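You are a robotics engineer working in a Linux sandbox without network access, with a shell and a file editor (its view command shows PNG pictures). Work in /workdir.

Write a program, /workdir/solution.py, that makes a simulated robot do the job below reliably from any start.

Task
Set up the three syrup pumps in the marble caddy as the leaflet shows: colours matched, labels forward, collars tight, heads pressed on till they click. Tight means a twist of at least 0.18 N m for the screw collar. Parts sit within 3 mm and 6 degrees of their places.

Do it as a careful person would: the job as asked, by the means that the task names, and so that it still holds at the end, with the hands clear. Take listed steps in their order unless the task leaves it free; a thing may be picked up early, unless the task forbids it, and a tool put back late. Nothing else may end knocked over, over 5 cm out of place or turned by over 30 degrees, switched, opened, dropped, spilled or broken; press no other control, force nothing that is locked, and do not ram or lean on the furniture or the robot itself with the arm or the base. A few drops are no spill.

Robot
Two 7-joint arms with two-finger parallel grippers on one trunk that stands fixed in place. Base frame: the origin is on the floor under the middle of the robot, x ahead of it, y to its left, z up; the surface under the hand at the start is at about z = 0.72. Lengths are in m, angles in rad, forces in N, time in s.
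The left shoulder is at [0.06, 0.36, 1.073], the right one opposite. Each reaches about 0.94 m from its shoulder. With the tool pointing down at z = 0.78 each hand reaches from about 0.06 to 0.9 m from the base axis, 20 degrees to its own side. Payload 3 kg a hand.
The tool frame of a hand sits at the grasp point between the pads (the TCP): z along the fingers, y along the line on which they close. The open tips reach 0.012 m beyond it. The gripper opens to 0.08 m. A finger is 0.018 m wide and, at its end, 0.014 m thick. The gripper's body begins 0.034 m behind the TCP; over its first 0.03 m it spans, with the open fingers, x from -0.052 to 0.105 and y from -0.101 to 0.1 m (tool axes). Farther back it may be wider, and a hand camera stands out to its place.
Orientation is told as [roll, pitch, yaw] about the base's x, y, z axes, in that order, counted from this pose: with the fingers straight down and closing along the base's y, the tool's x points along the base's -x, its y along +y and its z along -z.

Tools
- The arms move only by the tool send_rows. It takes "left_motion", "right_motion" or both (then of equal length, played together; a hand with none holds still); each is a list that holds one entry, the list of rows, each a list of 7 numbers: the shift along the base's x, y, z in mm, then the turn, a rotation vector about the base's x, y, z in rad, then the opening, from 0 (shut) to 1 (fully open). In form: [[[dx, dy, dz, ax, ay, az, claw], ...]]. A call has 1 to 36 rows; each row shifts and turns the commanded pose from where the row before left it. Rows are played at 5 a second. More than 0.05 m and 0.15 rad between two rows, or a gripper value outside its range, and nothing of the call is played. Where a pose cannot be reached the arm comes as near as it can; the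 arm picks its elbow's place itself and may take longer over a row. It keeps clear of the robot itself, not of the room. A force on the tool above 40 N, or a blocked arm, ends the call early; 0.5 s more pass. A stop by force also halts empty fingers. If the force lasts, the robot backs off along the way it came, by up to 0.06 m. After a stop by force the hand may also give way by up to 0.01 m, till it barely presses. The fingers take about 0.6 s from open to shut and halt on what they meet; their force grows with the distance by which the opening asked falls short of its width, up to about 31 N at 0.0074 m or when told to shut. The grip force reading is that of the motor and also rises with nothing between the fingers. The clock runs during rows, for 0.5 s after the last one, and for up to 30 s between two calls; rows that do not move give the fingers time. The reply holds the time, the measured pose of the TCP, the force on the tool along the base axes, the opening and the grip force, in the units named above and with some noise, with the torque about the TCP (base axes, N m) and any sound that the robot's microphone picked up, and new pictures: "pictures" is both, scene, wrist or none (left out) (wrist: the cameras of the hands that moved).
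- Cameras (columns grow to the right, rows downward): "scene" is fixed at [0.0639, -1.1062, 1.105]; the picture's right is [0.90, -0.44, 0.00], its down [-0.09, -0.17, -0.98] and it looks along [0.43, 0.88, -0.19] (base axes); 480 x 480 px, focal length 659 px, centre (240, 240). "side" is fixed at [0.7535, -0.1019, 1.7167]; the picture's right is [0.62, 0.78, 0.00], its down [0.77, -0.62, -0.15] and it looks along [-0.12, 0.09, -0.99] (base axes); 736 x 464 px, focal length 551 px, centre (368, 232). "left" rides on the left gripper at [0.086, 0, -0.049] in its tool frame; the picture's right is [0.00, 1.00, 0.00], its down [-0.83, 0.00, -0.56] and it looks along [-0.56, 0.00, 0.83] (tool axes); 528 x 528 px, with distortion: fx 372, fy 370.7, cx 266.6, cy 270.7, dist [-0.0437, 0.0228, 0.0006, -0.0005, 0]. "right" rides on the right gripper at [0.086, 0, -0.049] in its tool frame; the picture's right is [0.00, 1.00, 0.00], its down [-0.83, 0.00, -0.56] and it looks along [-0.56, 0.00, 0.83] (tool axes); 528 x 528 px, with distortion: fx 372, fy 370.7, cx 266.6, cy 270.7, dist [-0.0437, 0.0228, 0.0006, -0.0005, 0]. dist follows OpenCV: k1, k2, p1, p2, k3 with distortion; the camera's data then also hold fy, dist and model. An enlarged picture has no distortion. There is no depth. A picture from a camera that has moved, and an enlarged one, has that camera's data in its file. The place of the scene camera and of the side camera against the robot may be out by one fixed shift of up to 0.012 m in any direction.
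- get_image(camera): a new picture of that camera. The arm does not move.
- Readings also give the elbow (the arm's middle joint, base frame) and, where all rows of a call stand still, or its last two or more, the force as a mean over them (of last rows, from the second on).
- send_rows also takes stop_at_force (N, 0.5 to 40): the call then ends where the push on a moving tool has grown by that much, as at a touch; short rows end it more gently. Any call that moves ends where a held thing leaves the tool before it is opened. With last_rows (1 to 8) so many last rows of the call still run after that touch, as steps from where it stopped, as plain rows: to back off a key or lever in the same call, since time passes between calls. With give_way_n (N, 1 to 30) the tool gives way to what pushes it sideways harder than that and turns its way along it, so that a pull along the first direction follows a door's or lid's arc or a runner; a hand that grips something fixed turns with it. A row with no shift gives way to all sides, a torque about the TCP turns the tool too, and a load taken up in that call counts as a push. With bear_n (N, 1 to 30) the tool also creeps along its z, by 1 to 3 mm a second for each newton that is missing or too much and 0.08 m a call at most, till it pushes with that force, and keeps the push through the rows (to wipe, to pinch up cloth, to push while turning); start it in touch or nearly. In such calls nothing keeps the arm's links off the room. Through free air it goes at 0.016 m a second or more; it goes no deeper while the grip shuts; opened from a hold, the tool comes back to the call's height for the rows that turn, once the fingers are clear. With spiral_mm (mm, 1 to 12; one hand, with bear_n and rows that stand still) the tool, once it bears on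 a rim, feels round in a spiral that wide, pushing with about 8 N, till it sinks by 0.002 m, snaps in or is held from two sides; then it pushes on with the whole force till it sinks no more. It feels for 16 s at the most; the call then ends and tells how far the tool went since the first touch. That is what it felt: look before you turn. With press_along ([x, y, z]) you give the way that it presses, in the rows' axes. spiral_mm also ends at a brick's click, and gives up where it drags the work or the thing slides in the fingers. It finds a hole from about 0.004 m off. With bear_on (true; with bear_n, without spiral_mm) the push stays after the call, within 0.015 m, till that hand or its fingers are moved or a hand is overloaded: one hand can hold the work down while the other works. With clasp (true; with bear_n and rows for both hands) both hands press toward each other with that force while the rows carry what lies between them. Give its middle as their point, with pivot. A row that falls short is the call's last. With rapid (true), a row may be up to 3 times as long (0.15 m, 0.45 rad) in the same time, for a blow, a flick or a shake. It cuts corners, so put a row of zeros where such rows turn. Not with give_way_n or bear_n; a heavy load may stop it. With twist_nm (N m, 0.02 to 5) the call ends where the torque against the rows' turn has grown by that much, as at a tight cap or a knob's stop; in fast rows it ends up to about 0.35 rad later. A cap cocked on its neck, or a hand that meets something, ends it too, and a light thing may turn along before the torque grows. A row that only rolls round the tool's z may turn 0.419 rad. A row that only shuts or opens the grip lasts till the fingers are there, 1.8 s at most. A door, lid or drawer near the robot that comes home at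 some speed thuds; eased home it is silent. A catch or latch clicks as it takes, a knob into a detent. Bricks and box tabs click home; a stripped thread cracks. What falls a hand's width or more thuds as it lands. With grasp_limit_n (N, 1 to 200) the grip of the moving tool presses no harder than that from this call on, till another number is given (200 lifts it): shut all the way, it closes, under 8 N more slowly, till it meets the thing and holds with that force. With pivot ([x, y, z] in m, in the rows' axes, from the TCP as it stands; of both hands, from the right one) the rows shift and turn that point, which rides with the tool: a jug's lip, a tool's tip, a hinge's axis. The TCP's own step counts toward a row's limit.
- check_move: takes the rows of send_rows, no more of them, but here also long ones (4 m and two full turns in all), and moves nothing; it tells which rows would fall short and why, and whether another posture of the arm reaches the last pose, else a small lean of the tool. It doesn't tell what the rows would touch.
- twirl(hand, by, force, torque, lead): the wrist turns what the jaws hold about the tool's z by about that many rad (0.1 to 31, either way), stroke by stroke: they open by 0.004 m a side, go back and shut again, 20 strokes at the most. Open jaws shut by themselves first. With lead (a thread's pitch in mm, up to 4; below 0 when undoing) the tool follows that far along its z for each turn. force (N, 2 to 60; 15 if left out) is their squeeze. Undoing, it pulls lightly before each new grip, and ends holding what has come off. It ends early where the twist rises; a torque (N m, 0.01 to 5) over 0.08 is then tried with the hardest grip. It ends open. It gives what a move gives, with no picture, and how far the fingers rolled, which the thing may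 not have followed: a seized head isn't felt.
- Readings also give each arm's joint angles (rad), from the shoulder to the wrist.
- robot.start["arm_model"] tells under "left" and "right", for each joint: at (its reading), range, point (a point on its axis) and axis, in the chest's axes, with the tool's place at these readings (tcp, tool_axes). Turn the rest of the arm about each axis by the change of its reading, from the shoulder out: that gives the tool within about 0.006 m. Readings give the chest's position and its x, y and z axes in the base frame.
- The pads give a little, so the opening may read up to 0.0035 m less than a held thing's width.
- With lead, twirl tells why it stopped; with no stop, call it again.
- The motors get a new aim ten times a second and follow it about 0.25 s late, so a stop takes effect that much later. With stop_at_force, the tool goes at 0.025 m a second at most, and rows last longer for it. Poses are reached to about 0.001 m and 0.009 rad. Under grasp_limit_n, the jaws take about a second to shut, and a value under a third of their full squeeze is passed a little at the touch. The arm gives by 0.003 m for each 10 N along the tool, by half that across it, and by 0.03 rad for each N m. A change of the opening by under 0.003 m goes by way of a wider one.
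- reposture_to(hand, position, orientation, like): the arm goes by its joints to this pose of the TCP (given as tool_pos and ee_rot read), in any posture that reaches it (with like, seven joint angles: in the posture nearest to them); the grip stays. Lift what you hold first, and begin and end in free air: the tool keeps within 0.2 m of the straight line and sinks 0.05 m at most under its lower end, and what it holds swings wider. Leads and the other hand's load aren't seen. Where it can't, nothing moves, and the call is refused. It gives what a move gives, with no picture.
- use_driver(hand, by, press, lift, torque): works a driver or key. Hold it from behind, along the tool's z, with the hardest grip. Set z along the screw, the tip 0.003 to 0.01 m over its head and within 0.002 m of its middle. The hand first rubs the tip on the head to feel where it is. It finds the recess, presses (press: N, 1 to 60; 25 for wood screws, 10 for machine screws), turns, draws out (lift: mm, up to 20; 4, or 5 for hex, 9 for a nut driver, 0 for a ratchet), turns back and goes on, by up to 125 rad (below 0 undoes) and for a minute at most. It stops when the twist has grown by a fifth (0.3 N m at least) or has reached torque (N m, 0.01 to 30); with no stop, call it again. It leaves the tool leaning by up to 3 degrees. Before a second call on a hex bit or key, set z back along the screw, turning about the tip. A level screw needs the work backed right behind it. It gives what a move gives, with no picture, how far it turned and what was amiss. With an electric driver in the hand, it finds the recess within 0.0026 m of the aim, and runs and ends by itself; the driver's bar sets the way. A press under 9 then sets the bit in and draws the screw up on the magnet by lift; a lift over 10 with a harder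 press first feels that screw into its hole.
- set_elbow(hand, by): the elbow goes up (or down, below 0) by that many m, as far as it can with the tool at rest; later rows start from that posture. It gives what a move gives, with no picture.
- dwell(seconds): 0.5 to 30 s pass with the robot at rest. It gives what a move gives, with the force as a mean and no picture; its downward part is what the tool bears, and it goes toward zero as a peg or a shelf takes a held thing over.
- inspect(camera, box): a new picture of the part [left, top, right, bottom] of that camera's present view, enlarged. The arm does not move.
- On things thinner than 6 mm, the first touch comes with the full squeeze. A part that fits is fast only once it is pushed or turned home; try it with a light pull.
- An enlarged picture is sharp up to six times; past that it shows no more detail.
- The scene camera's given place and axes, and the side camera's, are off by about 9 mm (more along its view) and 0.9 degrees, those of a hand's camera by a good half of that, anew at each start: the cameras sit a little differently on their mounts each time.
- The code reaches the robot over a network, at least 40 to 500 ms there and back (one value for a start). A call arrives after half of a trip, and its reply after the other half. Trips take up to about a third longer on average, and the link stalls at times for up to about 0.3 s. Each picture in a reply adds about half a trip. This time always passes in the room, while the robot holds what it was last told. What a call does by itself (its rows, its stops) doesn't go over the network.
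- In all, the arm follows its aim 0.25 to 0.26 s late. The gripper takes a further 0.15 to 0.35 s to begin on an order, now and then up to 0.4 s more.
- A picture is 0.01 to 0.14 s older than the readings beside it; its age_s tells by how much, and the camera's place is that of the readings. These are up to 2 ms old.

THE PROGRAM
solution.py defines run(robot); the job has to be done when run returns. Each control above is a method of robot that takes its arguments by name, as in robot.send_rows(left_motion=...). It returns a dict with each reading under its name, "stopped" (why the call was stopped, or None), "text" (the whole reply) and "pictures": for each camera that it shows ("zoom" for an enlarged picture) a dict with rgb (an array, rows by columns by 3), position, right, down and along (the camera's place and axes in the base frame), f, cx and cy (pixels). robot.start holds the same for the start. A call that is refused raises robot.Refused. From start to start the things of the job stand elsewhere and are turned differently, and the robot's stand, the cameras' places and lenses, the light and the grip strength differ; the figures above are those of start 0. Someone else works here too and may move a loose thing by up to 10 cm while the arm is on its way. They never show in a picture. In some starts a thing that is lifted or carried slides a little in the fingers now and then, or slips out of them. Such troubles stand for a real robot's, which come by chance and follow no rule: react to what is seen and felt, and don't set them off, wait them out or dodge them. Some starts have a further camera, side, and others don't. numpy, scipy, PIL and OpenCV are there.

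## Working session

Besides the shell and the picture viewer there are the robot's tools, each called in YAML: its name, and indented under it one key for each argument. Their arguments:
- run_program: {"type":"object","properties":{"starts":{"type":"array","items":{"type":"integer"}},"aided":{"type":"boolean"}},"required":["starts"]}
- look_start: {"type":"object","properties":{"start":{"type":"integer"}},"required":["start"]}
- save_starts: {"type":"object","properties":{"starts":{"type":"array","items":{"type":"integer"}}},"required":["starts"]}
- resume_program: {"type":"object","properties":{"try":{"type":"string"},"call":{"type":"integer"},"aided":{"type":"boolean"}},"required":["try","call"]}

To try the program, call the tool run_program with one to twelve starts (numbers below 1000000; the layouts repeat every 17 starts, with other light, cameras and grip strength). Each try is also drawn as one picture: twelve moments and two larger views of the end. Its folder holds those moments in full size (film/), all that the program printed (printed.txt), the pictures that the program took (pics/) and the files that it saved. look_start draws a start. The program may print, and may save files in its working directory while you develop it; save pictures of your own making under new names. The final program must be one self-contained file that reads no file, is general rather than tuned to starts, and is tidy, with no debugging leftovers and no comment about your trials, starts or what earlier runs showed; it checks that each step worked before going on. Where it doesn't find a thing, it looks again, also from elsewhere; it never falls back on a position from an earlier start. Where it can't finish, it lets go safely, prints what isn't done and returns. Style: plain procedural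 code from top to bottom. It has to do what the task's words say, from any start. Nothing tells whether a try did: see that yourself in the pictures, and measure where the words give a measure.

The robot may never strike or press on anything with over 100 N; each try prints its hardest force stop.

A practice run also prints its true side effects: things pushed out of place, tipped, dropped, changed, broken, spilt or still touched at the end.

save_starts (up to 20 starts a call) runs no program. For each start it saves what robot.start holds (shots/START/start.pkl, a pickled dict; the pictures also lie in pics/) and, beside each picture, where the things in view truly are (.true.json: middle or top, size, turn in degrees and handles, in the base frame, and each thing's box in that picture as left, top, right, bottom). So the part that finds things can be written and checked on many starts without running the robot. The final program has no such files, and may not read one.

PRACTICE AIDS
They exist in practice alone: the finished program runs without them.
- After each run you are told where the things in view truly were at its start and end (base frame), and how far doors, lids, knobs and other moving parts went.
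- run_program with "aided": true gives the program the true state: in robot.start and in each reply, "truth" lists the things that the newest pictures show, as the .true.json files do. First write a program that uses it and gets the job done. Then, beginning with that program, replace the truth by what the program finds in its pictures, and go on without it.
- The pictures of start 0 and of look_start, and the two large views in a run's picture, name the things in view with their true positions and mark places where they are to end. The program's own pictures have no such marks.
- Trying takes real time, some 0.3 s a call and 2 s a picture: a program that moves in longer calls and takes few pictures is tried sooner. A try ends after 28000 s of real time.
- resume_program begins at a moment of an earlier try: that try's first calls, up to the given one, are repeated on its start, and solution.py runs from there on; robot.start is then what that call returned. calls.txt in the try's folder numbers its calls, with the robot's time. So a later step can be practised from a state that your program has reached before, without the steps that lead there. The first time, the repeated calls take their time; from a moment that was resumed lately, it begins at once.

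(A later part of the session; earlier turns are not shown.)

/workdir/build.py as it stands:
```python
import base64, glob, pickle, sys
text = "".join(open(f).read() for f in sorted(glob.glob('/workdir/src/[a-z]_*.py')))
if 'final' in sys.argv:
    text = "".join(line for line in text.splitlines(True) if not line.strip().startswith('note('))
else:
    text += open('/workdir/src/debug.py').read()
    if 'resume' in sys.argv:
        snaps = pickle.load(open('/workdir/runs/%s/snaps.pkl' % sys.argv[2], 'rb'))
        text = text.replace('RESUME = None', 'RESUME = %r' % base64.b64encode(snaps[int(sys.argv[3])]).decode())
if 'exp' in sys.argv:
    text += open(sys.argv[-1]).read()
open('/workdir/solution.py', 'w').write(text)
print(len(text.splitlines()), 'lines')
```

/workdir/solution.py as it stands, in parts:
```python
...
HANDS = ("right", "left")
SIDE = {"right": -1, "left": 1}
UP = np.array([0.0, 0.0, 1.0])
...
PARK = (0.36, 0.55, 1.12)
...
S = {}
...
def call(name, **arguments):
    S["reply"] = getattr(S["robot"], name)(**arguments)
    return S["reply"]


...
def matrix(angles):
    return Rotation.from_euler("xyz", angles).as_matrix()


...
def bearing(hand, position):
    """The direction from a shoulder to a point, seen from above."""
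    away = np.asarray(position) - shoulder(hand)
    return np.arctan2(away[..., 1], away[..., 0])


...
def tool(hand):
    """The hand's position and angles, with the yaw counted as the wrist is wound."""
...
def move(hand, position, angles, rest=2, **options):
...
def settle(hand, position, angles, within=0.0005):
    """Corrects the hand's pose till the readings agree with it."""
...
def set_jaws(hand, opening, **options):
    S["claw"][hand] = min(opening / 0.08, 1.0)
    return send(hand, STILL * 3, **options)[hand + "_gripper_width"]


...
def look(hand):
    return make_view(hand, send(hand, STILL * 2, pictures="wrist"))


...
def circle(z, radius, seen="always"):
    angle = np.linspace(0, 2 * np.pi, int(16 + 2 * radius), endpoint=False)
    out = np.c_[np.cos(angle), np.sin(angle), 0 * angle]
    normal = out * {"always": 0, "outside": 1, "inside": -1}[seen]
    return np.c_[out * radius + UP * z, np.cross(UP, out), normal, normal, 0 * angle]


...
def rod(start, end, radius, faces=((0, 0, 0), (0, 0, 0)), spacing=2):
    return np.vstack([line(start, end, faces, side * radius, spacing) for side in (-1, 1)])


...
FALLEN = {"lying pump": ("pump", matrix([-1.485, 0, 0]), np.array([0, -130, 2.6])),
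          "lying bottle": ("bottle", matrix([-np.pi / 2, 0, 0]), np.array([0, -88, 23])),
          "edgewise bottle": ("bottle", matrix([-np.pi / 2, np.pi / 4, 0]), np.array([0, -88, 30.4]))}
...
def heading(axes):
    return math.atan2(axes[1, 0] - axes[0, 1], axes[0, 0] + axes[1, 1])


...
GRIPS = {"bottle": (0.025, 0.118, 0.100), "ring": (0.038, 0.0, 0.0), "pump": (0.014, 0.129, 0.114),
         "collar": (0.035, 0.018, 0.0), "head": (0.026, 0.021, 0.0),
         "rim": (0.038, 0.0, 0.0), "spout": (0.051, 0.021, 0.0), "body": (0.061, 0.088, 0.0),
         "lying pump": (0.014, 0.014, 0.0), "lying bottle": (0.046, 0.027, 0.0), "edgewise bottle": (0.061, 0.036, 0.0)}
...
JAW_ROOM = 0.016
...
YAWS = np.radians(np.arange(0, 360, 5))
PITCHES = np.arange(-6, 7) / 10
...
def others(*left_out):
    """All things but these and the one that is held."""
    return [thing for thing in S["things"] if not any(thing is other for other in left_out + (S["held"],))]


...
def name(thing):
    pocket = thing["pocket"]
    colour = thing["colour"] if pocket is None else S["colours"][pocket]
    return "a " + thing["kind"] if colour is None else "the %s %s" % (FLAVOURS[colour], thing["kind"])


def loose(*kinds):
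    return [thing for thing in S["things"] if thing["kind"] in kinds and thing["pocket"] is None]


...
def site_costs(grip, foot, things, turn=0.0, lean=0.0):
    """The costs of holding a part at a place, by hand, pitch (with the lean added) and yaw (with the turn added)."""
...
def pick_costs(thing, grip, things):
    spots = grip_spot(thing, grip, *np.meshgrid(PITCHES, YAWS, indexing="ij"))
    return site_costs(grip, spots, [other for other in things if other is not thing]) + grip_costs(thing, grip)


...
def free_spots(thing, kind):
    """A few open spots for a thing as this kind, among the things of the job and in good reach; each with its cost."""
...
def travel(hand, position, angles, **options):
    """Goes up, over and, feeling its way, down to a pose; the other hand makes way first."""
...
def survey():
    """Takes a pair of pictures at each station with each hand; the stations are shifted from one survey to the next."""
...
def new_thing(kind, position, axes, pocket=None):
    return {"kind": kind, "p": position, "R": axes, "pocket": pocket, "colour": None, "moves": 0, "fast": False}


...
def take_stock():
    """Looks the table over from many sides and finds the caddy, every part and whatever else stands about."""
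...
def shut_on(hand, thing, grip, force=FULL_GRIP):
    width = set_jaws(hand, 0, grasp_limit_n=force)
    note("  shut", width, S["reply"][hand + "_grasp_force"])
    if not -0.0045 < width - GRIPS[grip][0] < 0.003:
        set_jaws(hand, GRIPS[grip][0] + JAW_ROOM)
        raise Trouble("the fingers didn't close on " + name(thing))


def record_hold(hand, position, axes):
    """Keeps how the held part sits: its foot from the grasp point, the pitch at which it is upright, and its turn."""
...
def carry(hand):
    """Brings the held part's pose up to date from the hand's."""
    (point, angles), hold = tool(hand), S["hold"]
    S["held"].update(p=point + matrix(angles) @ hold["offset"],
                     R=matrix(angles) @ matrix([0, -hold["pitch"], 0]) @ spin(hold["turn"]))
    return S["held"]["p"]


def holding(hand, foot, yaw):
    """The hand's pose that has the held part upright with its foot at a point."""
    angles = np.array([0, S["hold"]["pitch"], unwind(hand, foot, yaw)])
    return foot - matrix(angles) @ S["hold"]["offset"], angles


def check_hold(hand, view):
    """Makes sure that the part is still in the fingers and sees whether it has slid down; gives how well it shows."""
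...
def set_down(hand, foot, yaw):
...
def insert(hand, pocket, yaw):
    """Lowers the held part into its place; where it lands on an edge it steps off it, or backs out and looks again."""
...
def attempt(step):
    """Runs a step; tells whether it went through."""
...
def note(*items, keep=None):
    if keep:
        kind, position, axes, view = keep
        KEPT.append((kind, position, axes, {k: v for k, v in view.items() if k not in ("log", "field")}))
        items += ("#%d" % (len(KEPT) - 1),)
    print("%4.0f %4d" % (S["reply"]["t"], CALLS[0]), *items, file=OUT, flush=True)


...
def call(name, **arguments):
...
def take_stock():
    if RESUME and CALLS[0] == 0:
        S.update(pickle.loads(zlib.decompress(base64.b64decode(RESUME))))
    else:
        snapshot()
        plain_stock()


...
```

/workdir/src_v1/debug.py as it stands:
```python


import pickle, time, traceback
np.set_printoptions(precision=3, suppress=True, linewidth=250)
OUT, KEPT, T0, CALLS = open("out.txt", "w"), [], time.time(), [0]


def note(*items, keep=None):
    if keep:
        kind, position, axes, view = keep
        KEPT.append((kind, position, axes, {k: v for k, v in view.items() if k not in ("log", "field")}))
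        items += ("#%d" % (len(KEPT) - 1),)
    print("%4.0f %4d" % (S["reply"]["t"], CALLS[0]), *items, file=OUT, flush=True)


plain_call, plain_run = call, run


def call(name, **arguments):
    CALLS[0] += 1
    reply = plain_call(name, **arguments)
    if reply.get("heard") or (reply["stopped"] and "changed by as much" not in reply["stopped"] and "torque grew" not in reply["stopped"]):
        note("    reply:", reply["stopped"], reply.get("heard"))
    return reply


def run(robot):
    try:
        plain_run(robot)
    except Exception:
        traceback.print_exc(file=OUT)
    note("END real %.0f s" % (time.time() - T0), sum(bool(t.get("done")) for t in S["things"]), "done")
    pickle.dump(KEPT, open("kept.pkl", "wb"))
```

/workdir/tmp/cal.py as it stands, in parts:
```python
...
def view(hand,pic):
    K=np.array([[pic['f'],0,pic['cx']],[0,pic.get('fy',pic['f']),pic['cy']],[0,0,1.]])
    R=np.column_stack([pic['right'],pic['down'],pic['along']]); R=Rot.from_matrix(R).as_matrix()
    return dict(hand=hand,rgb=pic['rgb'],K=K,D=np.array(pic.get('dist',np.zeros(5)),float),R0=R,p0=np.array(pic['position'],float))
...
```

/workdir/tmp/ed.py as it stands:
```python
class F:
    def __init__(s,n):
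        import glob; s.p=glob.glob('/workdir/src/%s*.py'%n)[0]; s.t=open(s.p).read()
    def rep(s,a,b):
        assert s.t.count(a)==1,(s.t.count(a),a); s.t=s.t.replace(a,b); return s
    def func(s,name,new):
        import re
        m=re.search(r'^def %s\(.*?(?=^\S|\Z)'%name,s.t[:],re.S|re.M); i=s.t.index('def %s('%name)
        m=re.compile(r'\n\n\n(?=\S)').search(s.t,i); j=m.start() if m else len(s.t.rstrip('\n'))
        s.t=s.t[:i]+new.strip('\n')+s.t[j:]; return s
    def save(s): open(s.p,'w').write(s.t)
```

```bash
cd /workdir; cat tmp/x3.py; cat tmp/x4.py; cat tmp/x5.py | head -70; sed -n 1,140p src/f_job.py | grep -n "note("
```

```text
def tight_spots(ring, where, rng):
    pumps = np.array([t["p"] for t in loose("pump")])
    top = height_map(others(ring))
    low = cv2.distanceTransform((height_map(others(ring), False) == 0).astype(np.uint8), cv2.DIST_L2, 5) * 2
    tall = cv2.distanceTransform((top < S["table"] + 0.04).astype(np.uint8), cv2.DIST_L2, 5) * 2
    for _ in range(3000):
        if where == "rack":
            p = pumps.mean(0) + [rng.uniform(-0.1, 0.1), rng.uniform(-0.08, 0.08), 0]
        else:
            p = np.array([rng.uniform(0.75, 0.87), rng.uniform(-0.25, 0.1), 0])
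        p[2] = S["table"]
        if low[cells(p)] > 40 and 38 < tall[cells(p)] < 58:
            yield p


def stage(ring, where, want, rng):
    for n, p in enumerate(tight_spots(ring, where, rng)):
        if n > 25:
            break
        ghost = new_thing("ring", p, np.eye(3))
        costs = {grip: pick_costs(ghost, grip, others(ring)) for grip in grips(ghost)}
        grip = min(costs, key=lambda g: costs[g].min())
        c = costs[grip]
        if not (39 < c.min() < np.inf if want == "cramped" else grip == "rim" and c.min() < np.inf):
            continue
        h, i, j = np.unravel_index(c.argmin(), c.shape)
        here = pick_costs(ring, grip, others())[h, i]
        if here.min() < 12:
            note("STAGE", where, want, grip, "%.1f" % c.min())
            transfer(ring, {"cost": here.min(), "hand": HANDS[h], "pitch": PITCHES[i], "grip": grip, "pick_yaw": YAWS[here.argmin()],
                            "place_yaw": YAWS[j], "spot": p})
            ring["moves"] = 0
            return True
    return False


def do_job():
    take_stock()
    rng = np.random.default_rng(1)
    if S["surveys"] == 1:
        for pitch in (0.3, -0.3, 0.5, -0.1):
            i = int(round(pitch * 10)) + 6
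            ring = min(loose("ring"), key=lambda r: pick_costs(r, "rim", others())[:, i].min())
            c = pick_costs(ring, "rim", others())[:, i]
            h, j = np.unravel_index(c.argmin(), c.shape)
            if c.min() < 12:
                note("STAGE rim", pitch)
                transfer(ring, {"cost": c.min(), "hand": HANDS[h], "pitch": PITCHES[i], "grip": "rim", "pick_yaw": YAWS[j], "place_yaw": YAWS[j], "spot": ring["p"].copy()})
                ring["moves"] = 0
        rings = loose("ring")
        for where, want in (("rack", "cramped"), ("leaflet", "cramped"), ("rack", "rim"), ("leaflet", "rim")):
            for ring in rings:
                if stage(ring, where, want, rng):
                    rings = [r for r in rings if r is not ring]
                    break
        take_stock()
    for _ in range(15):
        thing = next_to_clear()
        if not thing:
            break
        transfer(thing, aside_plan(thing, seat_costs(thing, 1)))
    for kind in STEPS[:2]:
        for _ in range(20):
            if not empty_pockets(kind):
                break
            transfer(*next_transfer(kind))


def drop_part(thing, rng, n):
    kind = thing["kind"]
    picks = pick_costs(thing, kind, others()) + (PITCHES[:, None] / 0.3) ** 2
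    h, i, j = np.unravel_index(picks.argmin(), picks.shape)
    if picks.min() > 6:
        return
    plan = {"hand": HANDS[h], "pitch": PITCHES[i], "grip": kind, "pick_yaw": YAWS[j]}
    if not (take(thing, plan) or take(thing, plan)):
        return
    hand = HANDS[h]
    spot = free_spots(dict(thing, kind="ring", p=np.array([0.5, 0, 0.72])))[0][0]
    height = (0.075, 0.075, 0.17)[n]
    way = spin(rng.uniform(0, 6.28))[:, 0]
    speed = (0.03, 0.018, 0.018)[n]
    position, angles = holding(hand, spot + UP * height - way * speed * 4, bearing(hand, spot))
    travel(hand, position, angles)
    width = S["reply"][hand + "_gripper_width"]
    S["claw"][hand] = 0.9
    reply = call("send_rows", **{hand + "_motion": [[[*(way * speed * 1000).tolist(), 0, 0, 0, 0.0 if n < 1 else S["claw"][hand]] for n in range(6)]]}, pictures="none")
    note("DROP", name(thing), spot, height, speed, reply["stopped"], reply.get("heard"))
    call("dwell", seconds=2.0)
    S["held"] = None
    rise(hand, 0.08)
    S["things"].append(new_thing("bottle", spot + way * 0.08, np.eye(3)))
    S["things"].append(new_thing("bottle", spot - way * 0.04, np.eye(3)))
    thing.update(p=spot + way * 0.02, R=np.eye(3))


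def do_job():
    take_stock()
    rng = np.random.default_rng(int(S["reply"]["t"] * 100))
    for n, thing in enumerate(loose("bottle")):
        try:
            drop_part(thing, rng, n)
        except Trouble as trouble:
            note("TROUBLE", trouble)
            attempt(put_back)
            attempt(withdraw)
    views = survey()
    pickle.dump(([{k: v for k, v in view.items() if k not in ("log", "field")} for view in views], {k: v for k, v in S.items() if k not in ("robot", "reply")}), open("views.pkl", "wb"))


def drop_part(thing, rng, n):
    kind = thing["kind"]
    picks = pick_costs(thing, kind, others()) + (PITCHES[:, None] / 0.3) ** 2
    h, i, j = np.unravel_index(picks.argmin(), picks.shape)
    if picks.min() > 6:
        return
    plan = {"hand": HANDS[h], "pitch": PITCHES[i], "grip": kind, "pick_yaw": YAWS[j]}
    if not (take(thing, plan) or take(thing, plan)):
        return
    hand = HANDS[h]
    w0 = S["reply"][hand + "_force"]
    note("WEIGHT", call("dwell", seconds=1.5)[hand + "_force"])
    side = np.sign((thing["p"] - S["caddy"]["p"]) @ S["caddy"]["R"][:, 1])
    spot = pocket_middle(n) + S["caddy"]["R"][:, 1] * side * rng.uniform(0.025, 0.08) + S["caddy"]["R"][:, 0] * rng.uniform(-0.03, 0.03)
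    height = 0.075
    way = (pocket_middle(n) - thing["p"]) * [1, 1, 0]
    way /= np.linalg.norm(way)
    speed = rng.uniform(0.005, 0.02)
    position, angles = holding(hand, spot + UP * height - way * speed * 4, bearing(hand, spot))
    travel(hand, position, angles)
    width = S["reply"][hand + "_gripper_width"]
    S["claw"][hand] = 0.9
    reply = call("send_rows", **{hand + "_motion": [[[*(way * speed * 1000).tolist(), 0, 0, 0, 0.0 if n < 1 else S["claw"][hand]] for n in range(6)]]}, pictures="none")
    note("DROP", name(thing), spot, height, speed, reply["stopped"], reply.get("heard"))
    call("dwell", seconds=2.0)
    S["held"] = None
    rise(hand, 0.08)
    thing.update(p=spot + way * 0.02 + UP * 0.02, R=np.eye(3))


def do_job():
    take_stock()
    note("EMPTY", [call("dwell", seconds=1.5)[hand + "_force"] for hand in HANDS])
    rng = np.random.default_rng(int(S["reply"]["t"] * 100))
    for n, thing in enumerate(loose("bottle")):
        try:
            drop_part(thing, rng, n)
        except Trouble as trouble:
            note("TROUBLE", trouble)
            attempt(put_back)
            attempt(withdraw)
    views = survey()
    pickle.dump(([{k: v for k, v in view.items() if k not in ("log", "field")} for view in views], {k: v for k, v in S.items() if k not in ("robot", "reply")}), open("views.pkl", "wb"))
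16:    note("  shut", width, S["reply"][hand + "_grasp_force"])
55:    note("  hold %.1f %.2f %.2f" % (slides[scores.argmax()] * 1000, scores.max(), firm), view["width"], keep=(thing["kind"], foot - UP * slides[scores.argmax()], thing["R"], view))
57:        note("  SLID")
91:    note("  down", (tool(hand)[0] - point) * 1000, S["reply"][hand + "_force"])
121:    note("  set down", (carry(hand) - foot) * 1000)
135:        note("  shown", len(edge_pixels(model_of(below, [view]), below["p"], below["R"], view)[0]))
```

```bash
cd /workdir; sed -n 1,128p src/f_job.py; grep -n "def transfer" -A18 src/f_job.py; grep -n "def find(" -A18 src/e_stock.py; grep -n "def find_parts" -A26 src/e_stock.py; cat tmp/t51.py; ls -la runs/*/views.pkl runs/01[234]*/log.pkl 2>/dev/null | head -30
```

```text
# ---------------------------------------------------------------- The job

ROUNDS = 6
FULL_GRIP = 200
PITCH_OF_THREAD = 0.003
TWIST = 0.25
LIFT = {"pump": 0.11}
SLEEVES = ("ring", "collar", "head")
DOWNWARD = [0, 0, -1]


def shut_on(hand, thing, grip, force=FULL_GRIP):
    width = set_jaws(hand, 0, grasp_limit_n=force)
    note("  shut", width, S["reply"][hand + "_grasp_force"])
    if not -0.0045 < width - GRIPS[grip][0] < 0.003:
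        set_jaws(hand, GRIPS[grip][0] + JAW_ROOM)
        raise Trouble("the fingers didn't close on " + name(thing))


def record_hold(hand, position, axes):
    """Keeps how the held part sits: its foot from the grasp point, the pitch at which it is upright, and its turn."""
    point, angles = tool(hand)
    local = matrix(angles).T @ axes
    pitch = -math.atan2(local[0, 2], local[2, 2])
    turn = heading(matrix([0, pitch, 0]) @ local)
    S["hold"].update(offset=matrix(angles).T @ (position - point), pitch=pitch, turn=turn)


def carry(hand):
    """Brings the held part's pose up to date from the hand's."""
    (point, angles), hold = tool(hand), S["hold"]
    S["held"].update(p=point + matrix(angles) @ hold["offset"],
                     R=matrix(angles) @ matrix([0, -hold["pitch"], 0]) @ spin(hold["turn"]))
    return S["held"]["p"]


def holding(hand, foot, yaw):
    """The hand's pose that has the held part upright with its foot at a point."""
    angles = np.array([0, S["hold"]["pitch"], unwind(hand, foot, yaw)])
    return foot - matrix(angles) @ S["hold"]["offset"], angles


def check_hold(hand, view):
    """Makes sure that the part is still in the fingers and sees whether it has slid down; gives how well it shows."""
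    thing = S["held"]
    if view["width"] < GRIPS[S["hold"]["grip"]][0] - 0.006:
        raise Trouble(name(thing) + " has slipped out of the fingers")
    model, foot = LIFTED_PUMP if thing["kind"] == "pump" else MODELS[thing["kind"]], carry(hand)
    slides, across = np.arange(-0.008, SLIDE, 0.0005), view["tool"][1][:, 1]
    scores = np.array([max(match(model, foot - UP * slide + across * side, thing["R"], [view])
                           for side in (-0.0004, 0, 0.0004)) for slide in slides])
    firm = scores[abs(slides) < 0.0011].max()
    note("  hold %.1f %.2f %.2f" % (slides[scores.argmax()] * 1000, scores.max(), firm), view["width"], keep=(thing["kind"], foot - UP * slides[scores.argmax()], thing["R"], view))
    if scores.max() > max(1.2 * firm, PRESENT):
        note("  SLID")
        S["hold"]["offset"] -= matrix(tool(hand)[1]).T @ UP * slides[scores.argmax()]
        carry(hand)
    return scores.max()


def hover(hand, foot, yaw, go):
    """Brings the held part to a point, makes sure that it sits in the fingers as it should and gives the view."""
    options = {"stop_at_force": 5} if go is move else {}
    view = make_view(hand, go(hand, *holding(hand, foot, yaw), rest=3, pictures="wrist", **options))
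    if check_hold(hand, view) < 0.35:
        raise Trouble(name(S["held"]) + " has shifted in the fingers")
    return view


def take(thing, plan):
    """Looks at a part from close by and takes it; False if it stands so differently that the plan no longer fits."""
    hand, grip, kind = plan["hand"], plan["grip"], thing["kind"]
    pitch, yaw = plan["pitch"], unwind(hand, thing["p"], plan["pick_yaw"])
    angles, height = np.array([0, pitch, yaw]), grip_height(grip, pitch)
    was, was_heading = thing["p"], heading(thing["R"])
    S["claw"][hand] = (GRIPS[grip][0] + JAW_ROOM) / 0.08
    above = grip_spot(thing, grip, pitch, yaw) + UP * (height + 0.085)
    views = [make_view(hand, travel(hand, above, angles, rest=3, pictures="wrist"))]
    confirm(thing, views, 0.004)
    if np.linalg.norm(thing["p"] - was) > 0.004 or abs(wrap(heading(thing["R"]) - was_heading)) > 0.06:
        return False
    above = grip_spot(thing, grip, pitch, yaw) + UP * (HEIGHT[kind] + 0.017 + 0.009 * abs(pitch))
    views.append(make_view(hand, move(hand, above, angles, rest=3, stop_at_force=4, pictures="wrist")))
    confirm(thing, views, 0.0015)
    point = grip_spot(thing, grip, pitch, yaw) + UP * height
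    if lower(hand, point + UP * 0.002, angles, 3, 0.008):
        raise Trouble("the fingers met something beside " + name(thing))
    settle(hand, point, angles, 0.0006)
    note("  down", (tool(hand)[0] - point) * 1000, S["reply"][hand + "_force"])
    shut_on(hand, thing, grip, 10 if grip == "spout" else FULL_GRIP)
    S.update(held=thing, hold={"grip": grip, "origin": (point, angles)})
    off_middle = (thing["p"] - point) @ spin(yaw)[:, 1]
    if "upright" in plan:
        upright, axes, foot = FALLEN[kind]
        thing.update(kind=upright, p=thing["p"] + thing["R"] @ foot / 1000, R=thing["R"] @ axes)
    record_hold(hand, thing["p"], thing["R"])
    S["hold"]["offset"][1] = off_middle
    rise(hand, LIFT.get(kind, 0.02), rest=1, stop_at_force=10)
    carry(hand)
    return True


def let_go(hand):
    """Opens the fingers, draws them off upward and gives a view of the part that is left."""
    thing = S["held"]
    if thing:
        carry(hand)
        thing["R"] = spin(heading(thing["R"]))
    set_jaws(hand, S["reply"][hand + "_gripper_width"] + JAW_ROOM)
    S["held"] = None
    return [make_view(hand, rise(hand, 0.055, rest=3, stop_at_force=6, pictures="wrist"))]


def set_down(hand, foot, yaw):
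    thing = S["held"]
    travel(hand, *holding(hand, foot + UP * 0.02, yaw))
    check_hold(hand, look(hand))
    lower(hand, *holding(hand, foot - UP * 0.006, yaw), 3.5, 0.008)
    note("  set down", (carry(hand) - foot) * 1000)
    views = let_go(hand)
    thing["p"][2] = foot[2]
    confirm(thing, views, 0.004)


def aim(hand, pocket, yaw):
    """Holds the part over its place and measures that from two heights; gives the yaw that has it facing forward."""
301:def transfer(thing, plan):
302-    """Takes a part and brings it to a free spot or into its place."""
303-    note("transfer", name(thing), thing["p"], {key: np.round(value, 2).tolist() if isinstance(value, (float, np.ndarray)) else value for key, value in plan.items()})
304-    if plan["cost"] == np.inf:
305-        raise Trouble("there is no room to take " + name(thing))
306-    if take(thing, plan):
307-        if "spot" in plan:
308-            thing["moves"] += 1
309-            set_down(plan["hand"], plan["spot"], plan["place_yaw"])
310-            if "upright" in plan:
311-                take_stock()
312-        else:
313-            fit_part(plan["hand"], plan["pocket"], plan["place_yaw"])
314-
315-
316-def is_done(kind, pocket):
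317-    return placed(kind, pocket) and (kind not in FASTENED or placed(kind, pocket)["fast"])
318-
319-
62:def find(kind, number, views):
63-    """Adds the likeliest things of a kind that stand where nothing known does; gives how many are still missing."""
64-    def vacant(position):
65-        return height_map(S["things"], clutter=False)[cells(position)] == 0
66-
67-    z, fits = S["table"] + (RACK_FLOOR if kind == "pump" else 0), []
68-    for position, axes in candidates(kind, views, z, AREA, 3 if kind == "caddy" else 10):
69-        if vacant(position):
70-            position, axes, score = refit(new_thing(kind, position, axes), views, 0.003, 0.001)
71-            fits.append((score, new_thing(kind, np.r_[position[:2], z], axes)))
72-    note("  find", kind, np.array(sorted((score for score, _ in fits), reverse=True)))
73-    for score, thing in sorted(fits, key=lambda pair: -pair[0]):
74-        if score > FOUND[kind] and len(loose(kind)) < number and vacant(thing["p"]):
75-            S["things"].append(thing)
76-    return number - len(loose(kind))
77-
78-
79-def find_in_place(kind, views):
80-    """Adds a dropped part that has fallen into an empty place; tells whether there is one."""
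200:def find_parts(views):
201-    """Finds the caddy and a loose part for each empty place."""
202-    stacked, old_caddy = [thing for thing in S["things"] if thing["pocket"] is not None], S["caddy"]
203-    S["things"] = []
204-    if find("caddy", 1, views[::2]):
205-        raise Trouble("the caddy is not to be seen")
206-    S["caddy"] = S["things"][0]
207-    if stacked and S["caddy"]["R"][:, 0] @ old_caddy["R"][:, 0] < 0:
208-        S["caddy"]["R"] = S["caddy"]["R"] @ spin(np.pi)
209-    if S["extent"] is None:
210-        S["table"] = refit(S["caddy"], views, 0.001, 0.002)[0][2]
211-        S["caddy"]["p"][2] = S["table"]
212-        S["colours"] = pocket_colours(views)
213-    check_stacks(stacked, old_caddy or S["caddy"], views[::2])
214-    for kind in ("bottle", "pump", "collar", "ring", "head"):
215-        missing = len(empty_pockets(kind)) and find(kind, len(empty_pockets(kind)), views[::2])
216-        for lying in FALLEN:
217-            if missing and FALLEN[lying][0] == kind:
218-                missing = find(lying, missing, views[::2])
219-        if missing > 1 or (missing and not find_in_place(kind, views[::2])):
220-            raise Trouble("a %s is not to be seen" % kind)
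221-
222-
223-def read_colours(views):
224-    for kind, measure in (("ring", ring_shade), ("bottle", read_label)):
225-        shades = [measure(thing, views) for thing in loose(kind)]
226-        wanted = [S["colours"][pocket] for pocket in empty_pockets(kind)]
from t50 import *
ims=[]
for run in sys.argv[2:]:
    V=dropped(run); S['reply']={'t':0}; S['things']=[S['caddy']]; t0=time.time(); print(run)
    n=find('bottle',3,V[::2]); up=list(S['things'])
    for kind in ('lying bottle','edgewise bottle'):
        S['things']=list(up); t0=time.time(); FOUND[kind]=0.3
        find(kind,max(n,1),V[::2]); print('%.0f s'%(time.time()-t0))
        for t in loose(kind):
            mid=t['p']-t['R'][:,1]*0.024; print('   ',mid*1000,'%.0f'%np.degrees(heading(t['R'])),min([np.linalg.norm(mid[:2]-q[:2])*1000 for r,q in CASES if r==run]+[999]))
            v=max(V,key=lambda v:len(edge_pixels(MODELS[kind],t['p'],t['R'],v)[0])-300*np.linalg.norm(v['p']-mid))
            ims.append(overlay(v,[(MODELS[kind],t['p'],t['R'])],330))
grid(ims,4,'/workdir/tmp/%s.png'%sys.argv[1])
-rw-r--r-- 1 agent agent 33479632 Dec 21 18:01 runs/012_start19/log.pkl
-rw-r--r-- 1 agent agent 33479632 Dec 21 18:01 runs/012_start21/log.pkl
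-rw-r--r-- 1 agent agent 33479632 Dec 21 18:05 runs/013_start17/log.pkl
-rw-r--r-- 1 agent agent 33479632 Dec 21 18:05 runs/013_start20/log.pkl
-rw-r--r-- 1 agent agent 33479632 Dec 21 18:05 runs/013_start22/log.pkl
-rw-r--r-- 1 agent agent 33479632 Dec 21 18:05 runs/013_start23/log.pkl
-rw-r--r-- 1 agent agent 33479632 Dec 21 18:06 runs/013_start24/log.pkl
-rw-r--r-- 1 agent agent 33479632 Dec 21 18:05 runs/013_start25/log.pkl
-rw-r--r-- 1 agent agent 33479632 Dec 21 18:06 runs/013_start26/log.pkl
-rw-r--r-- 1 agent agent 33479632 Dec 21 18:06 runs/013_start27/log.pkl
-rw-r--r-- 1 agent agent 33479632 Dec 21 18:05 runs/013_start28/log.pkl
-rw-r--r-- 1 agent agent 33479632 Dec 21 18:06 runs/013_start29/log.pkl
-rw-r--r-- 1 agent agent 33479632 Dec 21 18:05 runs/013_start30/log.pkl
-rw-r--r-- 1 agent agent 33479632 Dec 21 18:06 runs/013_start35/log.pkl
-rw-r--r-- 1 agent agent 33479632 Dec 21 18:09 runs/014_start31/log.pkl
-rw-r--r-- 1 agent agent 33479632 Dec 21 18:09 runs/014_start32/log.pkl
-rw-r--r-- 1 agent agent 33479632 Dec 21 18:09 runs/014_start33/log.pkl
```

```bash
cd /workdir; cat > tmp/e7.py <<'EOF'
import sys; sys.path.insert(0,'/workdir/tmp')
from ed import F
F('c_').rep('''np.array([0, -88, 30.4]))}''','''np.array([0, -88, 30.4])),
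          "upturned collar": ("collar", matrix([np.pi, 0, 0]), np.array([0, 0, 19])),
          "upturned head": ("head", matrix([np.pi, 0, np.pi / 2]), np.array([0, 0, 24]))}''').rep('''circle(146, 3.6, "outside")]),
}''','''circle(146, 3.6, "outside")]),
    "collar": np.vstack([circle(0, 17), circle(0, 13.5), circle(18, 16.9, "outside"), rod((0, 0, 2), (0, 0, 17), 17.5)]),
    "head": np.vstack([circle(0, 10.8), circle(0, 4.6), circle(22.3, 12.9, "outside"), rod((0, 0, 1), (0, 0, 13), 11),
                       rod((0, -14, 19.4), (0, -32, 19.4), 2.9)]),
}''').save()
F('d_').rep('''"edgewise bottle": (0.061, 0.036, 0.0)}''','''"edgewise bottle": (0.061, 0.036, 0.0),
         "upturned collar": (0.035, 0.018, 0.0), "upturned head": (0.022, 0.0, 0.011)}''').rep('''"edgewise bottle": 0.061}''','''"edgewise bottle": 0.061,
          "upturned collar": 0.019, "upturned head": 0.024}''').rep('''"a " + thing["kind"]''','''"a loose " + thing["kind"]''').save()
F('f_').rep('''        upright, axes, foot = FALLEN[kind]
        thing.update(kind=upright, p=thing["p"] + thing["R"] @ foot / 1000, R=thing["R"] @ axes)
''','''        count_as_upright(thing)
''').rep('''def take(thing, plan):''','''def count_as_upright(thing):
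    """Gives a fallen part the kind, the foot and the axes of an upright one."""
    kind, axes, foot = FALLEN[thing["kind"]]
    thing.update(kind=kind, p=thing["p"] + thing["R"] @ foot / 1000, R=thing["R"] @ axes)


def take(thing, plan):''').rep('''def aim(hand, pocket, yaw):''','''def hand_over(giver, spot, yaw):
    """Turns the held part over by passing it to the other hand, which faces the first with its fingers crosswise."""
    thing, taker = S["held"], HANDS[giver == HANDS[0]]
    middle = np.array([0.45, 0, S["table"] + 0.38])
    back = {hand: np.array([0, SIDE[hand], 0]) for hand in HANDS}
    level = {hand: SIDE[hand] * np.array([-np.pi / 2, np.pi / 4, 0]) for hand in HANDS}
    travel(giver, middle + 0.25 * back[giver], np.zeros(3))
    check_hold(giver, look(giver))
    try:
        settle(giver, middle, level[giver], 0.001)
        carry(giver)
        upright = dict(thing)
        count_as_upright(upright)
        width, height, _ = GRIPS[upright["kind"]]
        point = upright["p"] + upright["R"][:, 2] * height
        S["claw"][taker] = (width + JAW_ROOM) / 0.08
        settle(taker, point + 0.05 * back[taker], level[taker], 0.001)
        note("  facing", [(tool(hand), S["reply"][hand + "_joint angles"], S["reply"][hand + "_elbow"]) for hand in HANDS], keep=(upright["kind"], upright["p"], upright["R"], look(taker)))
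        move(taker, point, level[taker], stop_at_force=4)
        settle(taker, point, level[taker], 0.001)
        shut_on(taker, thing, upright["kind"])
        note("  both", [(tool(hand), S["reply"][hand + "_force"]) for hand in HANDS], call("get_image", camera="scene") and None, keep=(upright["kind"], upright["p"], upright["R"], look(taker)))
        set_jaws(giver, width + JAW_ROOM)
        thing.update(upright)
        S["hand"], S["hold"]["grip"] = taker, thing["kind"]
        record_hold(taker, thing["p"], thing["R"])
        S["hold"]["origin"] = holding(taker, spot, yaw)
    finally:
        idle = giver if S["hand"] == taker else taker
        move(idle, tool(idle)[0] + 0.06 * back[idle], tool(idle)[1])
        move(idle, np.multiply(PARK, [1, SIDE[idle], 1]), np.zeros(3))
        move(S["hand"], middle + 0.25 * back[S["hand"]], np.zeros(3))
        note("  apart", [(tool(hand), S["reply"][hand + "_joint angles"]) for hand in HANDS])
    carry(taker)
    set_down(taker, spot, yaw)


def aim(hand, pocket, yaw):''').save()
EOF
python tmp/e7.py; cat > tmp/x8.py <<'EOF'


def flip_part(thing, h):
    kind = thing["kind"]
    picks = pick_costs(thing, kind, others())[h, 6] + 50 * abs(np.cos(YAWS - heading(thing["R"]))) * (kind == "head")
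    j = picks.argmin()
    if picks.min() > 8:
        return False
    yaw = YAWS[j]
    if kind == "head":
        yaw = heading(thing["R"]) + np.pi / 2 * np.sign(np.sin(yaw - heading(thing["R"])))
    plan = {"hand": HANDS[h], "pitch": 0.0, "grip": kind, "pick_yaw": yaw}
    if not (take(thing, plan) or take(thing, plan)):
        return False
    spot = free_spots(dict(thing, kind="ring", p=np.array([0.5, 0, 0.72])), "ring")[0][0]
    costs = site_costs(kind, spot, others())[1 - h, 6]
    _, axes, foot = FALLEN["upturned " + kind]
    FALLEN[kind] = ("upturned " + kind, axes.T, foot)
    try:
        hand_over(HANDS[h], spot, YAWS[costs.argmin()])
    finally:
        del FALLEN[kind]
    note("FLIPPED", name(thing), thing["p"], np.degrees(heading(thing["R"])))
    return True


def drop_part(thing, rng):
    kind = thing["kind"]
    picks = pick_costs(thing, kind, others()) + (PITCHES[:, None] / 0.3) ** 2
    h, i, j = np.unravel_index(picks.argmin(), picks.shape)
    if picks.min() > 8:
        return
    plan = {"hand": HANDS[h], "pitch": PITCHES[i], "grip": kind, "pick_yaw": YAWS[j]}
    if not (take(thing, plan) or take(thing, plan)):
        return
    hand = HANDS[h]
    spot = free_spots(dict(thing, kind="ring", p=np.array([0.55, -0.15, 0.72])), "ring")[0][0]
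    position, angles = holding(hand, spot + UP * rng.uniform(0.12, 0.2), bearing(hand, spot))
    travel(hand, position, angles)
    tilt = np.array([rng.uniform(0.15, 0.7) * rng.choice([-1, 1]), rng.uniform(-0.3, 0.3) - 0.5 * angles[1], 0])
    move(hand, position, angles + tilt)
    set_jaws(hand, 0.07)
    note("DROP", name(thing), spot, position[2], tilt)
    call("dwell", seconds=3.0)
    S["held"] = None
    move(hand, position + UP * 0.03, angles)
    thing.update(p=spot, R=np.eye(3))
    note("  landed", keep=(kind, spot, np.eye(3), look(hand)))
    S["things"].append(new_thing("bottle", spot, np.eye(3)))


def guarded(step, *a):
    try:
        return step(*a)
    except Trouble as trouble:
        note("TROUBLE", trouble)
        attempt(put_back)
        attempt(withdraw)
        return True


def do_job():
    take_stock()
    rng = np.random.default_rng(int(S["reply"]["t"] * 100))
    h = rng.integers(2)
    for kind in ("head", "collar"):
        h = 1 - h
        for thing in loose(kind):
            if guarded(flip_part, thing, h):
                break
    for thing in loose("head") + loose("collar"):
        guarded(drop_part, thing, rng)
    views = survey()
    pickle.dump(([{k: v for k, v in view.items() if k not in ("log", "field")} for view in views], {k: v for k, v in S.items() if k not in ("robot", "reply")}), open("views.pkl", "wb"))


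ROUNDS = 1
EOF
python build.py exp tmp/x8.py; python -c "import os; os.chdir('/tmp'); exec(open('/workdir/solution.py').read())"
```

```text
1881 lines
```

run_program:
  starts: [0,8,16,15]
  aided: true

```text
start 0: the program ran to its end; ended at 266 s after 82 calls; force stops 0; side effects: syrups chocolate collar on the floor; picture: runs/038_start0/film.png
truly, at the start (base frame, m): marble syrup caddy middle [0.655, -0.055, 0.737], turned -90.0 degrees; square chocolate bottle middle [0.67, 0.138, 0.784], turned 92.0 degrees; brown neck ring middle [0.467, -0.108, 0.724], turned -105.0 degrees; syrup pump middle [0.58, 0.203, 0.801], turned -90.0 degrees; square caramel bottle middle [0.754, 0.022, 0.784], turned 0.0 degrees; orange neck ring middle [0.54, -0.068, 0.724], turned -141.0 degrees; syrup pump middle [0.645, 0.203, 0.801], turned -90.0 degrees; square vanilla bottle middle [0.503, 0.114, 0.784], turned 60.0 degrees; yellow neck ring middle [0.775, -0.147, 0.724], turned 0.0 degrees; syrup pump middle [0.71, 0.203, 0.801], turned -90.0 degrees; screw collar middle [0.697, -0.318, 0.729], turned -134.0 degrees; pump head middle [0.591, -0.331, 0.732], turned 15.0 degrees; screw collar middle [0.561, -0.241, 0.729], turned -19.0 degrees; pump head middle [0.459, -0.273, 0.732], turned 94.0 degrees; screw collar middle [0.522, 0.002, 0.729], turned -136.0 degrees; pump head middle [0.673, -0.231, 0.732], turned 18.0 degrees
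truly, at the end (base frame, m): marble syrup caddy middle [0.655, -0.055, 0.737], turned -90.0 degrees; square chocolate bottle middle [0.67, 0.138, 0.784], turned 92.0 degrees; brown neck ring middle [0.467, -0.108, 0.724], turned -105.0 degrees; syrup pump middle [0.58, 0.203, 0.801], turned -90.0 degrees; square caramel bottle middle [0.754, 0.022, 0.784], turned 0.0 degrees; orange neck ring middle [0.54, -0.068, 0.724], turned -141.0 degrees; syrup pump middle [0.645, 0.203, 0.801], turned -90.0 degrees; square vanilla bottle middle [0.503, 0.114, 0.784], turned 60.0 degrees; yellow neck ring middle [0.775, -0.147, 0.724], turned 0.0 degrees; syrup pump middle [0.71, 0.203, 0.801], turned -90.0 degrees; screw collar middle [0.449, 0.377, 0.009], turned 85.0 degrees; pump head middle [0.591, -0.331, 0.732], turned 15.0 degrees; screw collar middle [0.561, -0.241, 0.729], turned -19.0 degrees; pump head middle [0.459, -0.273, 0.732], turned 94.0 degrees; screw collar middle [0.522, 0.002, 0.729], turned -136.0 degrees; pump head middle [0.673, -0.231, 0.732], turned 18.0 degrees
'upturned collar'
'upturned collar'
'upturned collar'
'upturned collar'
not done: the bottle in pocket 1
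not done: the bottle in pocket 2
not done: the bottle in pocket 3
not done: the ring in pocket 1
not done: the ring in pocket 2
not done: the ring in pocket 3
not done: the pump in pocket 1
not done: the pump in pocket 2
not done: the pump in pocket 3
not done: the collar in pocket 1
not done: the collar in pocket 2
not done: the collar in pocket 3
not done: the head in pocket 1
not done: the head in pocket 2
not done: the head in pocket 3

start 8: the program ran to its end; ended at 344 s after 123 calls; force stops 0; side effects: syrups caramel collar on the floor; picture: runs/038_start8/film.png
truly, at the start (base frame, m): marble syrup caddy middle [0.629, -0.034, 0.737], turned -94.0 degrees; square chocolate bottle middle [0.764, 0.027, 0.784], turned -132.0 degrees; brown neck ring middle [0.52, -0.012, 0.724], turned -66.0 degrees; syrup pump middle [0.497, 0.197, 0.801], turned -91.0 degrees; square caramel bottle middle [0.395, -0.016, 0.784], turned -69.0 degrees; orange neck ring middle [0.63, -0.259, 0.724], turned -22.0 degrees; syrup pump middle [0.562, 0.197, 0.801], turned -91.0 degrees; square vanilla bottle middle [0.408, 0.122, 0.784], turned 117.0 degrees; yellow neck ring middle [0.75, -0.146, 0.724], turned -160.0 degrees; syrup pump middle [0.627, 0.196, 0.801], turned -91.0 degrees; screw collar middle [0.522, -0.197, 0.729], turned 86.0 degrees; pump head middle [0.448, -0.304, 0.732], turned 60.0 degrees; screw collar middle [0.599, -0.344, 0.729], turned 105.0 degrees; pump head middle [0.751, -0.284, 0.732], turned 165.0 degrees; screw collar middle [0.715, -0.353, 0.729], turned 12.0 degrees; pump head middle [0.434, -0.106, 0.732], turned -11.0 degrees
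truly, at the end (base frame, m): marble syrup caddy middle [0.629, -0.034, 0.737], turned -94.0 degrees; square chocolate bottle middle [0.764, 0.027, 0.784], turned -132.0 degrees; brown neck ring middle [0.52, -0.012, 0.724], turned -66.0 degrees; syrup pump middle [0.497, 0.197, 0.801], turned -91.0 degrees; square caramel bottle middle [0.395, -0.016, 0.784], turned -69.0 degrees; orange neck ring middle [0.63, -0.259, 0.724], turned -22.0 degrees; syrup pump middle [0.562, 0.197, 0.801], turned -91.0 degrees; square vanilla bottle middle [0.408, 0.122, 0.784], turned 117.0 degrees; yellow neck ring middle [0.75, -0.146, 0.724], turned -160.0 degrees; syrup pump middle [0.627, 0.196, 0.801], turned -91.0 degrees; screw collar middle [0.522, -0.197, 0.729], turned 86.0 degrees; pump head middle [0.448, -0.304, 0.732], turned 60.0 degrees; screw collar middle [0.456, 0.225, 0.018], turned 3.0 degrees; pump head middle [0.751, -0.284, 0.732], turned 165.0 degrees; screw collar middle [0.715, -0.353, 0.729], turned 12.0 degrees; pump head middle [0.434, -0.111, 0.732], turned -11.0 degrees
'upturned collar'
'upturned collar'
'upturned collar'
'upturned collar'
not done: the bottle in pocket 1
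not done: the bottle in pocket 2
not done: the bottle in pocket 3
not done: the ring in pocket 1
not done: the ring in pocket 2
not done: the ring in pocket 3
not done: the pump in pocket 1
not done: the pump in pocket 2
not done: the pump in pocket 3
not done: the collar in pocket 1
not done: the collar in pocket 2
not done: the collar in pocket 3
not done: the head in pocket 1
not done: the head in pocket 2
not done: the head in pocket 3

start 16: the program ran to its end; ended at 324 s after 119 calls; force stops 0; side effects: none; picture: runs/038_start16/film.png
truly, at the start (base frame, m): marble syrup caddy middle [0.635, -0.078, 0.737], turned -87.0 degrees; square chocolate bottle middle [0.461, -0.165, 0.784], turned 10.0 degrees; brown neck ring middle [0.745, -0.171, 0.724], turned 16.0 degrees; syrup pump middle [0.643, 0.198, 0.801], turned -88.0 degrees; square caramel bottle middle [0.491, 0.114, 0.784], turned 92.0 degrees; orange neck ring middle [0.533, -0.264, 0.724], turned -63.0 degrees; syrup pump middle [0.707, 0.2, 0.801], turned -88.0 degrees; square vanilla bottle middle [0.436, 0.003, 0.784], turned 122.0 degrees; yellow neck ring middle [0.375, 0.088, 0.724], turned 147.0 degrees; syrup pump middle [0.772, 0.203, 0.801], turned -88.0 degrees; screw collar middle [0.596, -0.288, 0.729], turned -91.0 degrees; pump head middle [0.736, -0.253, 0.732], turned -52.0 degrees; screw collar middle [0.545, -0.152, 0.729], turned -78.0 degrees; pump head middle [0.422, -0.286, 0.732], turned -131.0 degrees; screw collar middle [0.769, -0.005, 0.729], turned 68.0 degrees; pump head middle [0.554, -0.353, 0.732], turned 80.0 degrees
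truly, at the end (base frame, m): marble syrup caddy middle [0.635, -0.078, 0.737], turned -87.0 degrees; square chocolate bottle middle [0.461, -0.165, 0.784], turned 10.0 degrees; brown neck ring middle [0.745, -0.171, 0.724], turned 16.0 degrees; syrup pump middle [0.643, 0.198, 0.801], turned -88.0 degrees; square caramel bottle middle [0.491, 0.114, 0.784], turned 92.0 degrees; orange neck ring middle [0.533, -0.264, 0.724], turned -63.0 degrees; syrup pump middle [0.707, 0.2, 0.801], turned -88.0 degrees; square vanilla bottle middle [0.436, 0.003, 0.784], turned 122.0 degrees; yellow neck ring middle [0.375, 0.088, 0.724], turned 147.0 degrees; syrup pump middle [0.772, 0.203, 0.801], turned -88.0 degrees; screw collar middle [0.596, -0.288, 0.729], turned -91.0 degrees; pump head middle [0.736, -0.253, 0.732], turned -52.0 degrees; screw collar middle [0.451, -0.249, 0.729], turned -147.0 degrees; pump head middle [0.421, -0.285, 0.732], turned -132.0 degrees; screw collar middle [0.769, -0.005, 0.729], turned 68.0 degrees; pump head middle [0.554, -0.353, 0.732], turned 80.0 degrees
'upturned collar'
'upturned collar'
'upturned collar'
'upturned collar'
not done: the bottle in pocket 1
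not done: the bottle in pocket 2
not done: the bottle in pocket 3
not done: the ring in pocket 1
not done: the ring in pocket 2
not done: the ring in pocket 3
not done: the pump in pocket 1
not done: the pump in pocket 2
not done: the pump in pocket 3
not done: the collar in pocket 1
not done: the collar in pocket 2
not done: the collar in pocket 3
not done: the head in pocket 1
not done: the head in pocket 2
not done: the head in pocket 3

start 15: the program ran to its end; ended at 341 s after 118 calls; force stops 0; side effects: none; picture: runs/038_start15/film.png
truly, at the start (base frame, m): marble syrup caddy middle [0.619, -0.014, 0.737], turned -92.0 degrees; square chocolate bottle middle [0.73, 0.031, 0.784], turned 96.0 degrees; brown neck ring middle [0.471, 0.184, 0.724], turned 91.0 degrees; syrup pump middle [0.552, 0.252, 0.801], turned -92.0 degrees; square caramel bottle middle [0.737, -0.036, 0.784], turned 171.0 degrees; orange neck ring middle [0.745, -0.125, 0.724], turned 137.0 degrees; syrup pump middle [0.617, 0.25, 0.801], turned -92.0 degrees; square vanilla bottle middle [0.43, 0.0, 0.784], turned -90.0 degrees; yellow neck ring middle [0.524, 0.044, 0.724], turned 24.0 degrees; syrup pump middle [0.682, 0.247, 0.801], turned -92.0 degrees; screw collar middle [0.672, -0.183, 0.729], turned 17.0 degrees; pump head middle [0.362, -0.054, 0.732], turned -90.0 degrees; screw collar middle [0.765, -0.211, 0.729], turned -157.0 degrees; pump head middle [0.505, -0.172, 0.732], turned 13.0 degrees; screw collar middle [0.605, -0.215, 0.729], turned -90.0 degrees; pump head middle [0.852, -0.299, 0.732], turned 60.0 degrees
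truly, at the end (base frame, m): marble syrup caddy middle [0.619, -0.014, 0.737], turned -92.0 degrees; square chocolate bottle middle [0.73, 0.031, 0.784], turned 96.0 degrees; brown neck ring middle [0.471, 0.184, 0.724], turned 91.0 degrees; syrup pump middle [0.552, 0.252, 0.801], turned -92.0 degrees; square caramel bottle middle [0.737, -0.036, 0.784], turned 171.0 degrees; orange neck ring middle [0.745, -0.125, 0.724], turned 137.0 degrees; syrup pump middle [0.617, 0.25, 0.801], turned -92.0 degrees; square vanilla bottle middle [0.43, 0.0, 0.784], turned -90.0 degrees; yellow neck ring middle [0.524, 0.044, 0.724], turned 24.0 degrees; syrup pump middle [0.682, 0.247, 0.801], turned -92.0 degrees; screw collar middle [0.672, -0.183, 0.729], turned 17.0 degrees; pump head middle [0.362, -0.054, 0.732], turned -90.0 degrees; screw collar middle [0.45, 0.25, 0.729], turned 124.0 degrees; pump head middle [0.514, -0.239, 0.729], turned -99.0 degrees; screw collar middle [0.605, -0.215, 0.729], turned -90.0 degrees; pump head middle [0.852, -0.299, 0.732], turned 60.0 degrees
'upturned collar'
'upturned collar'
'upturned collar'
'upturned collar'
not done: the bottle in pocket 1
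not done: the bottle in pocket 2
not done: the bottle in pocket 3
not done: the ring in pocket 1
not done: the ring in pocket 2
not done: the ring in pocket 3
not done: the pump in pocket 1
not done: the pump in pocket 2
not done: the pump in pocket 3
not done: the collar in pocket 1
not done: the collar in pocket 2
not done: the collar in pocket 3
not done: the head in pocket 1
not done: the head in pocket 2
not done: the head in pocket 3
```

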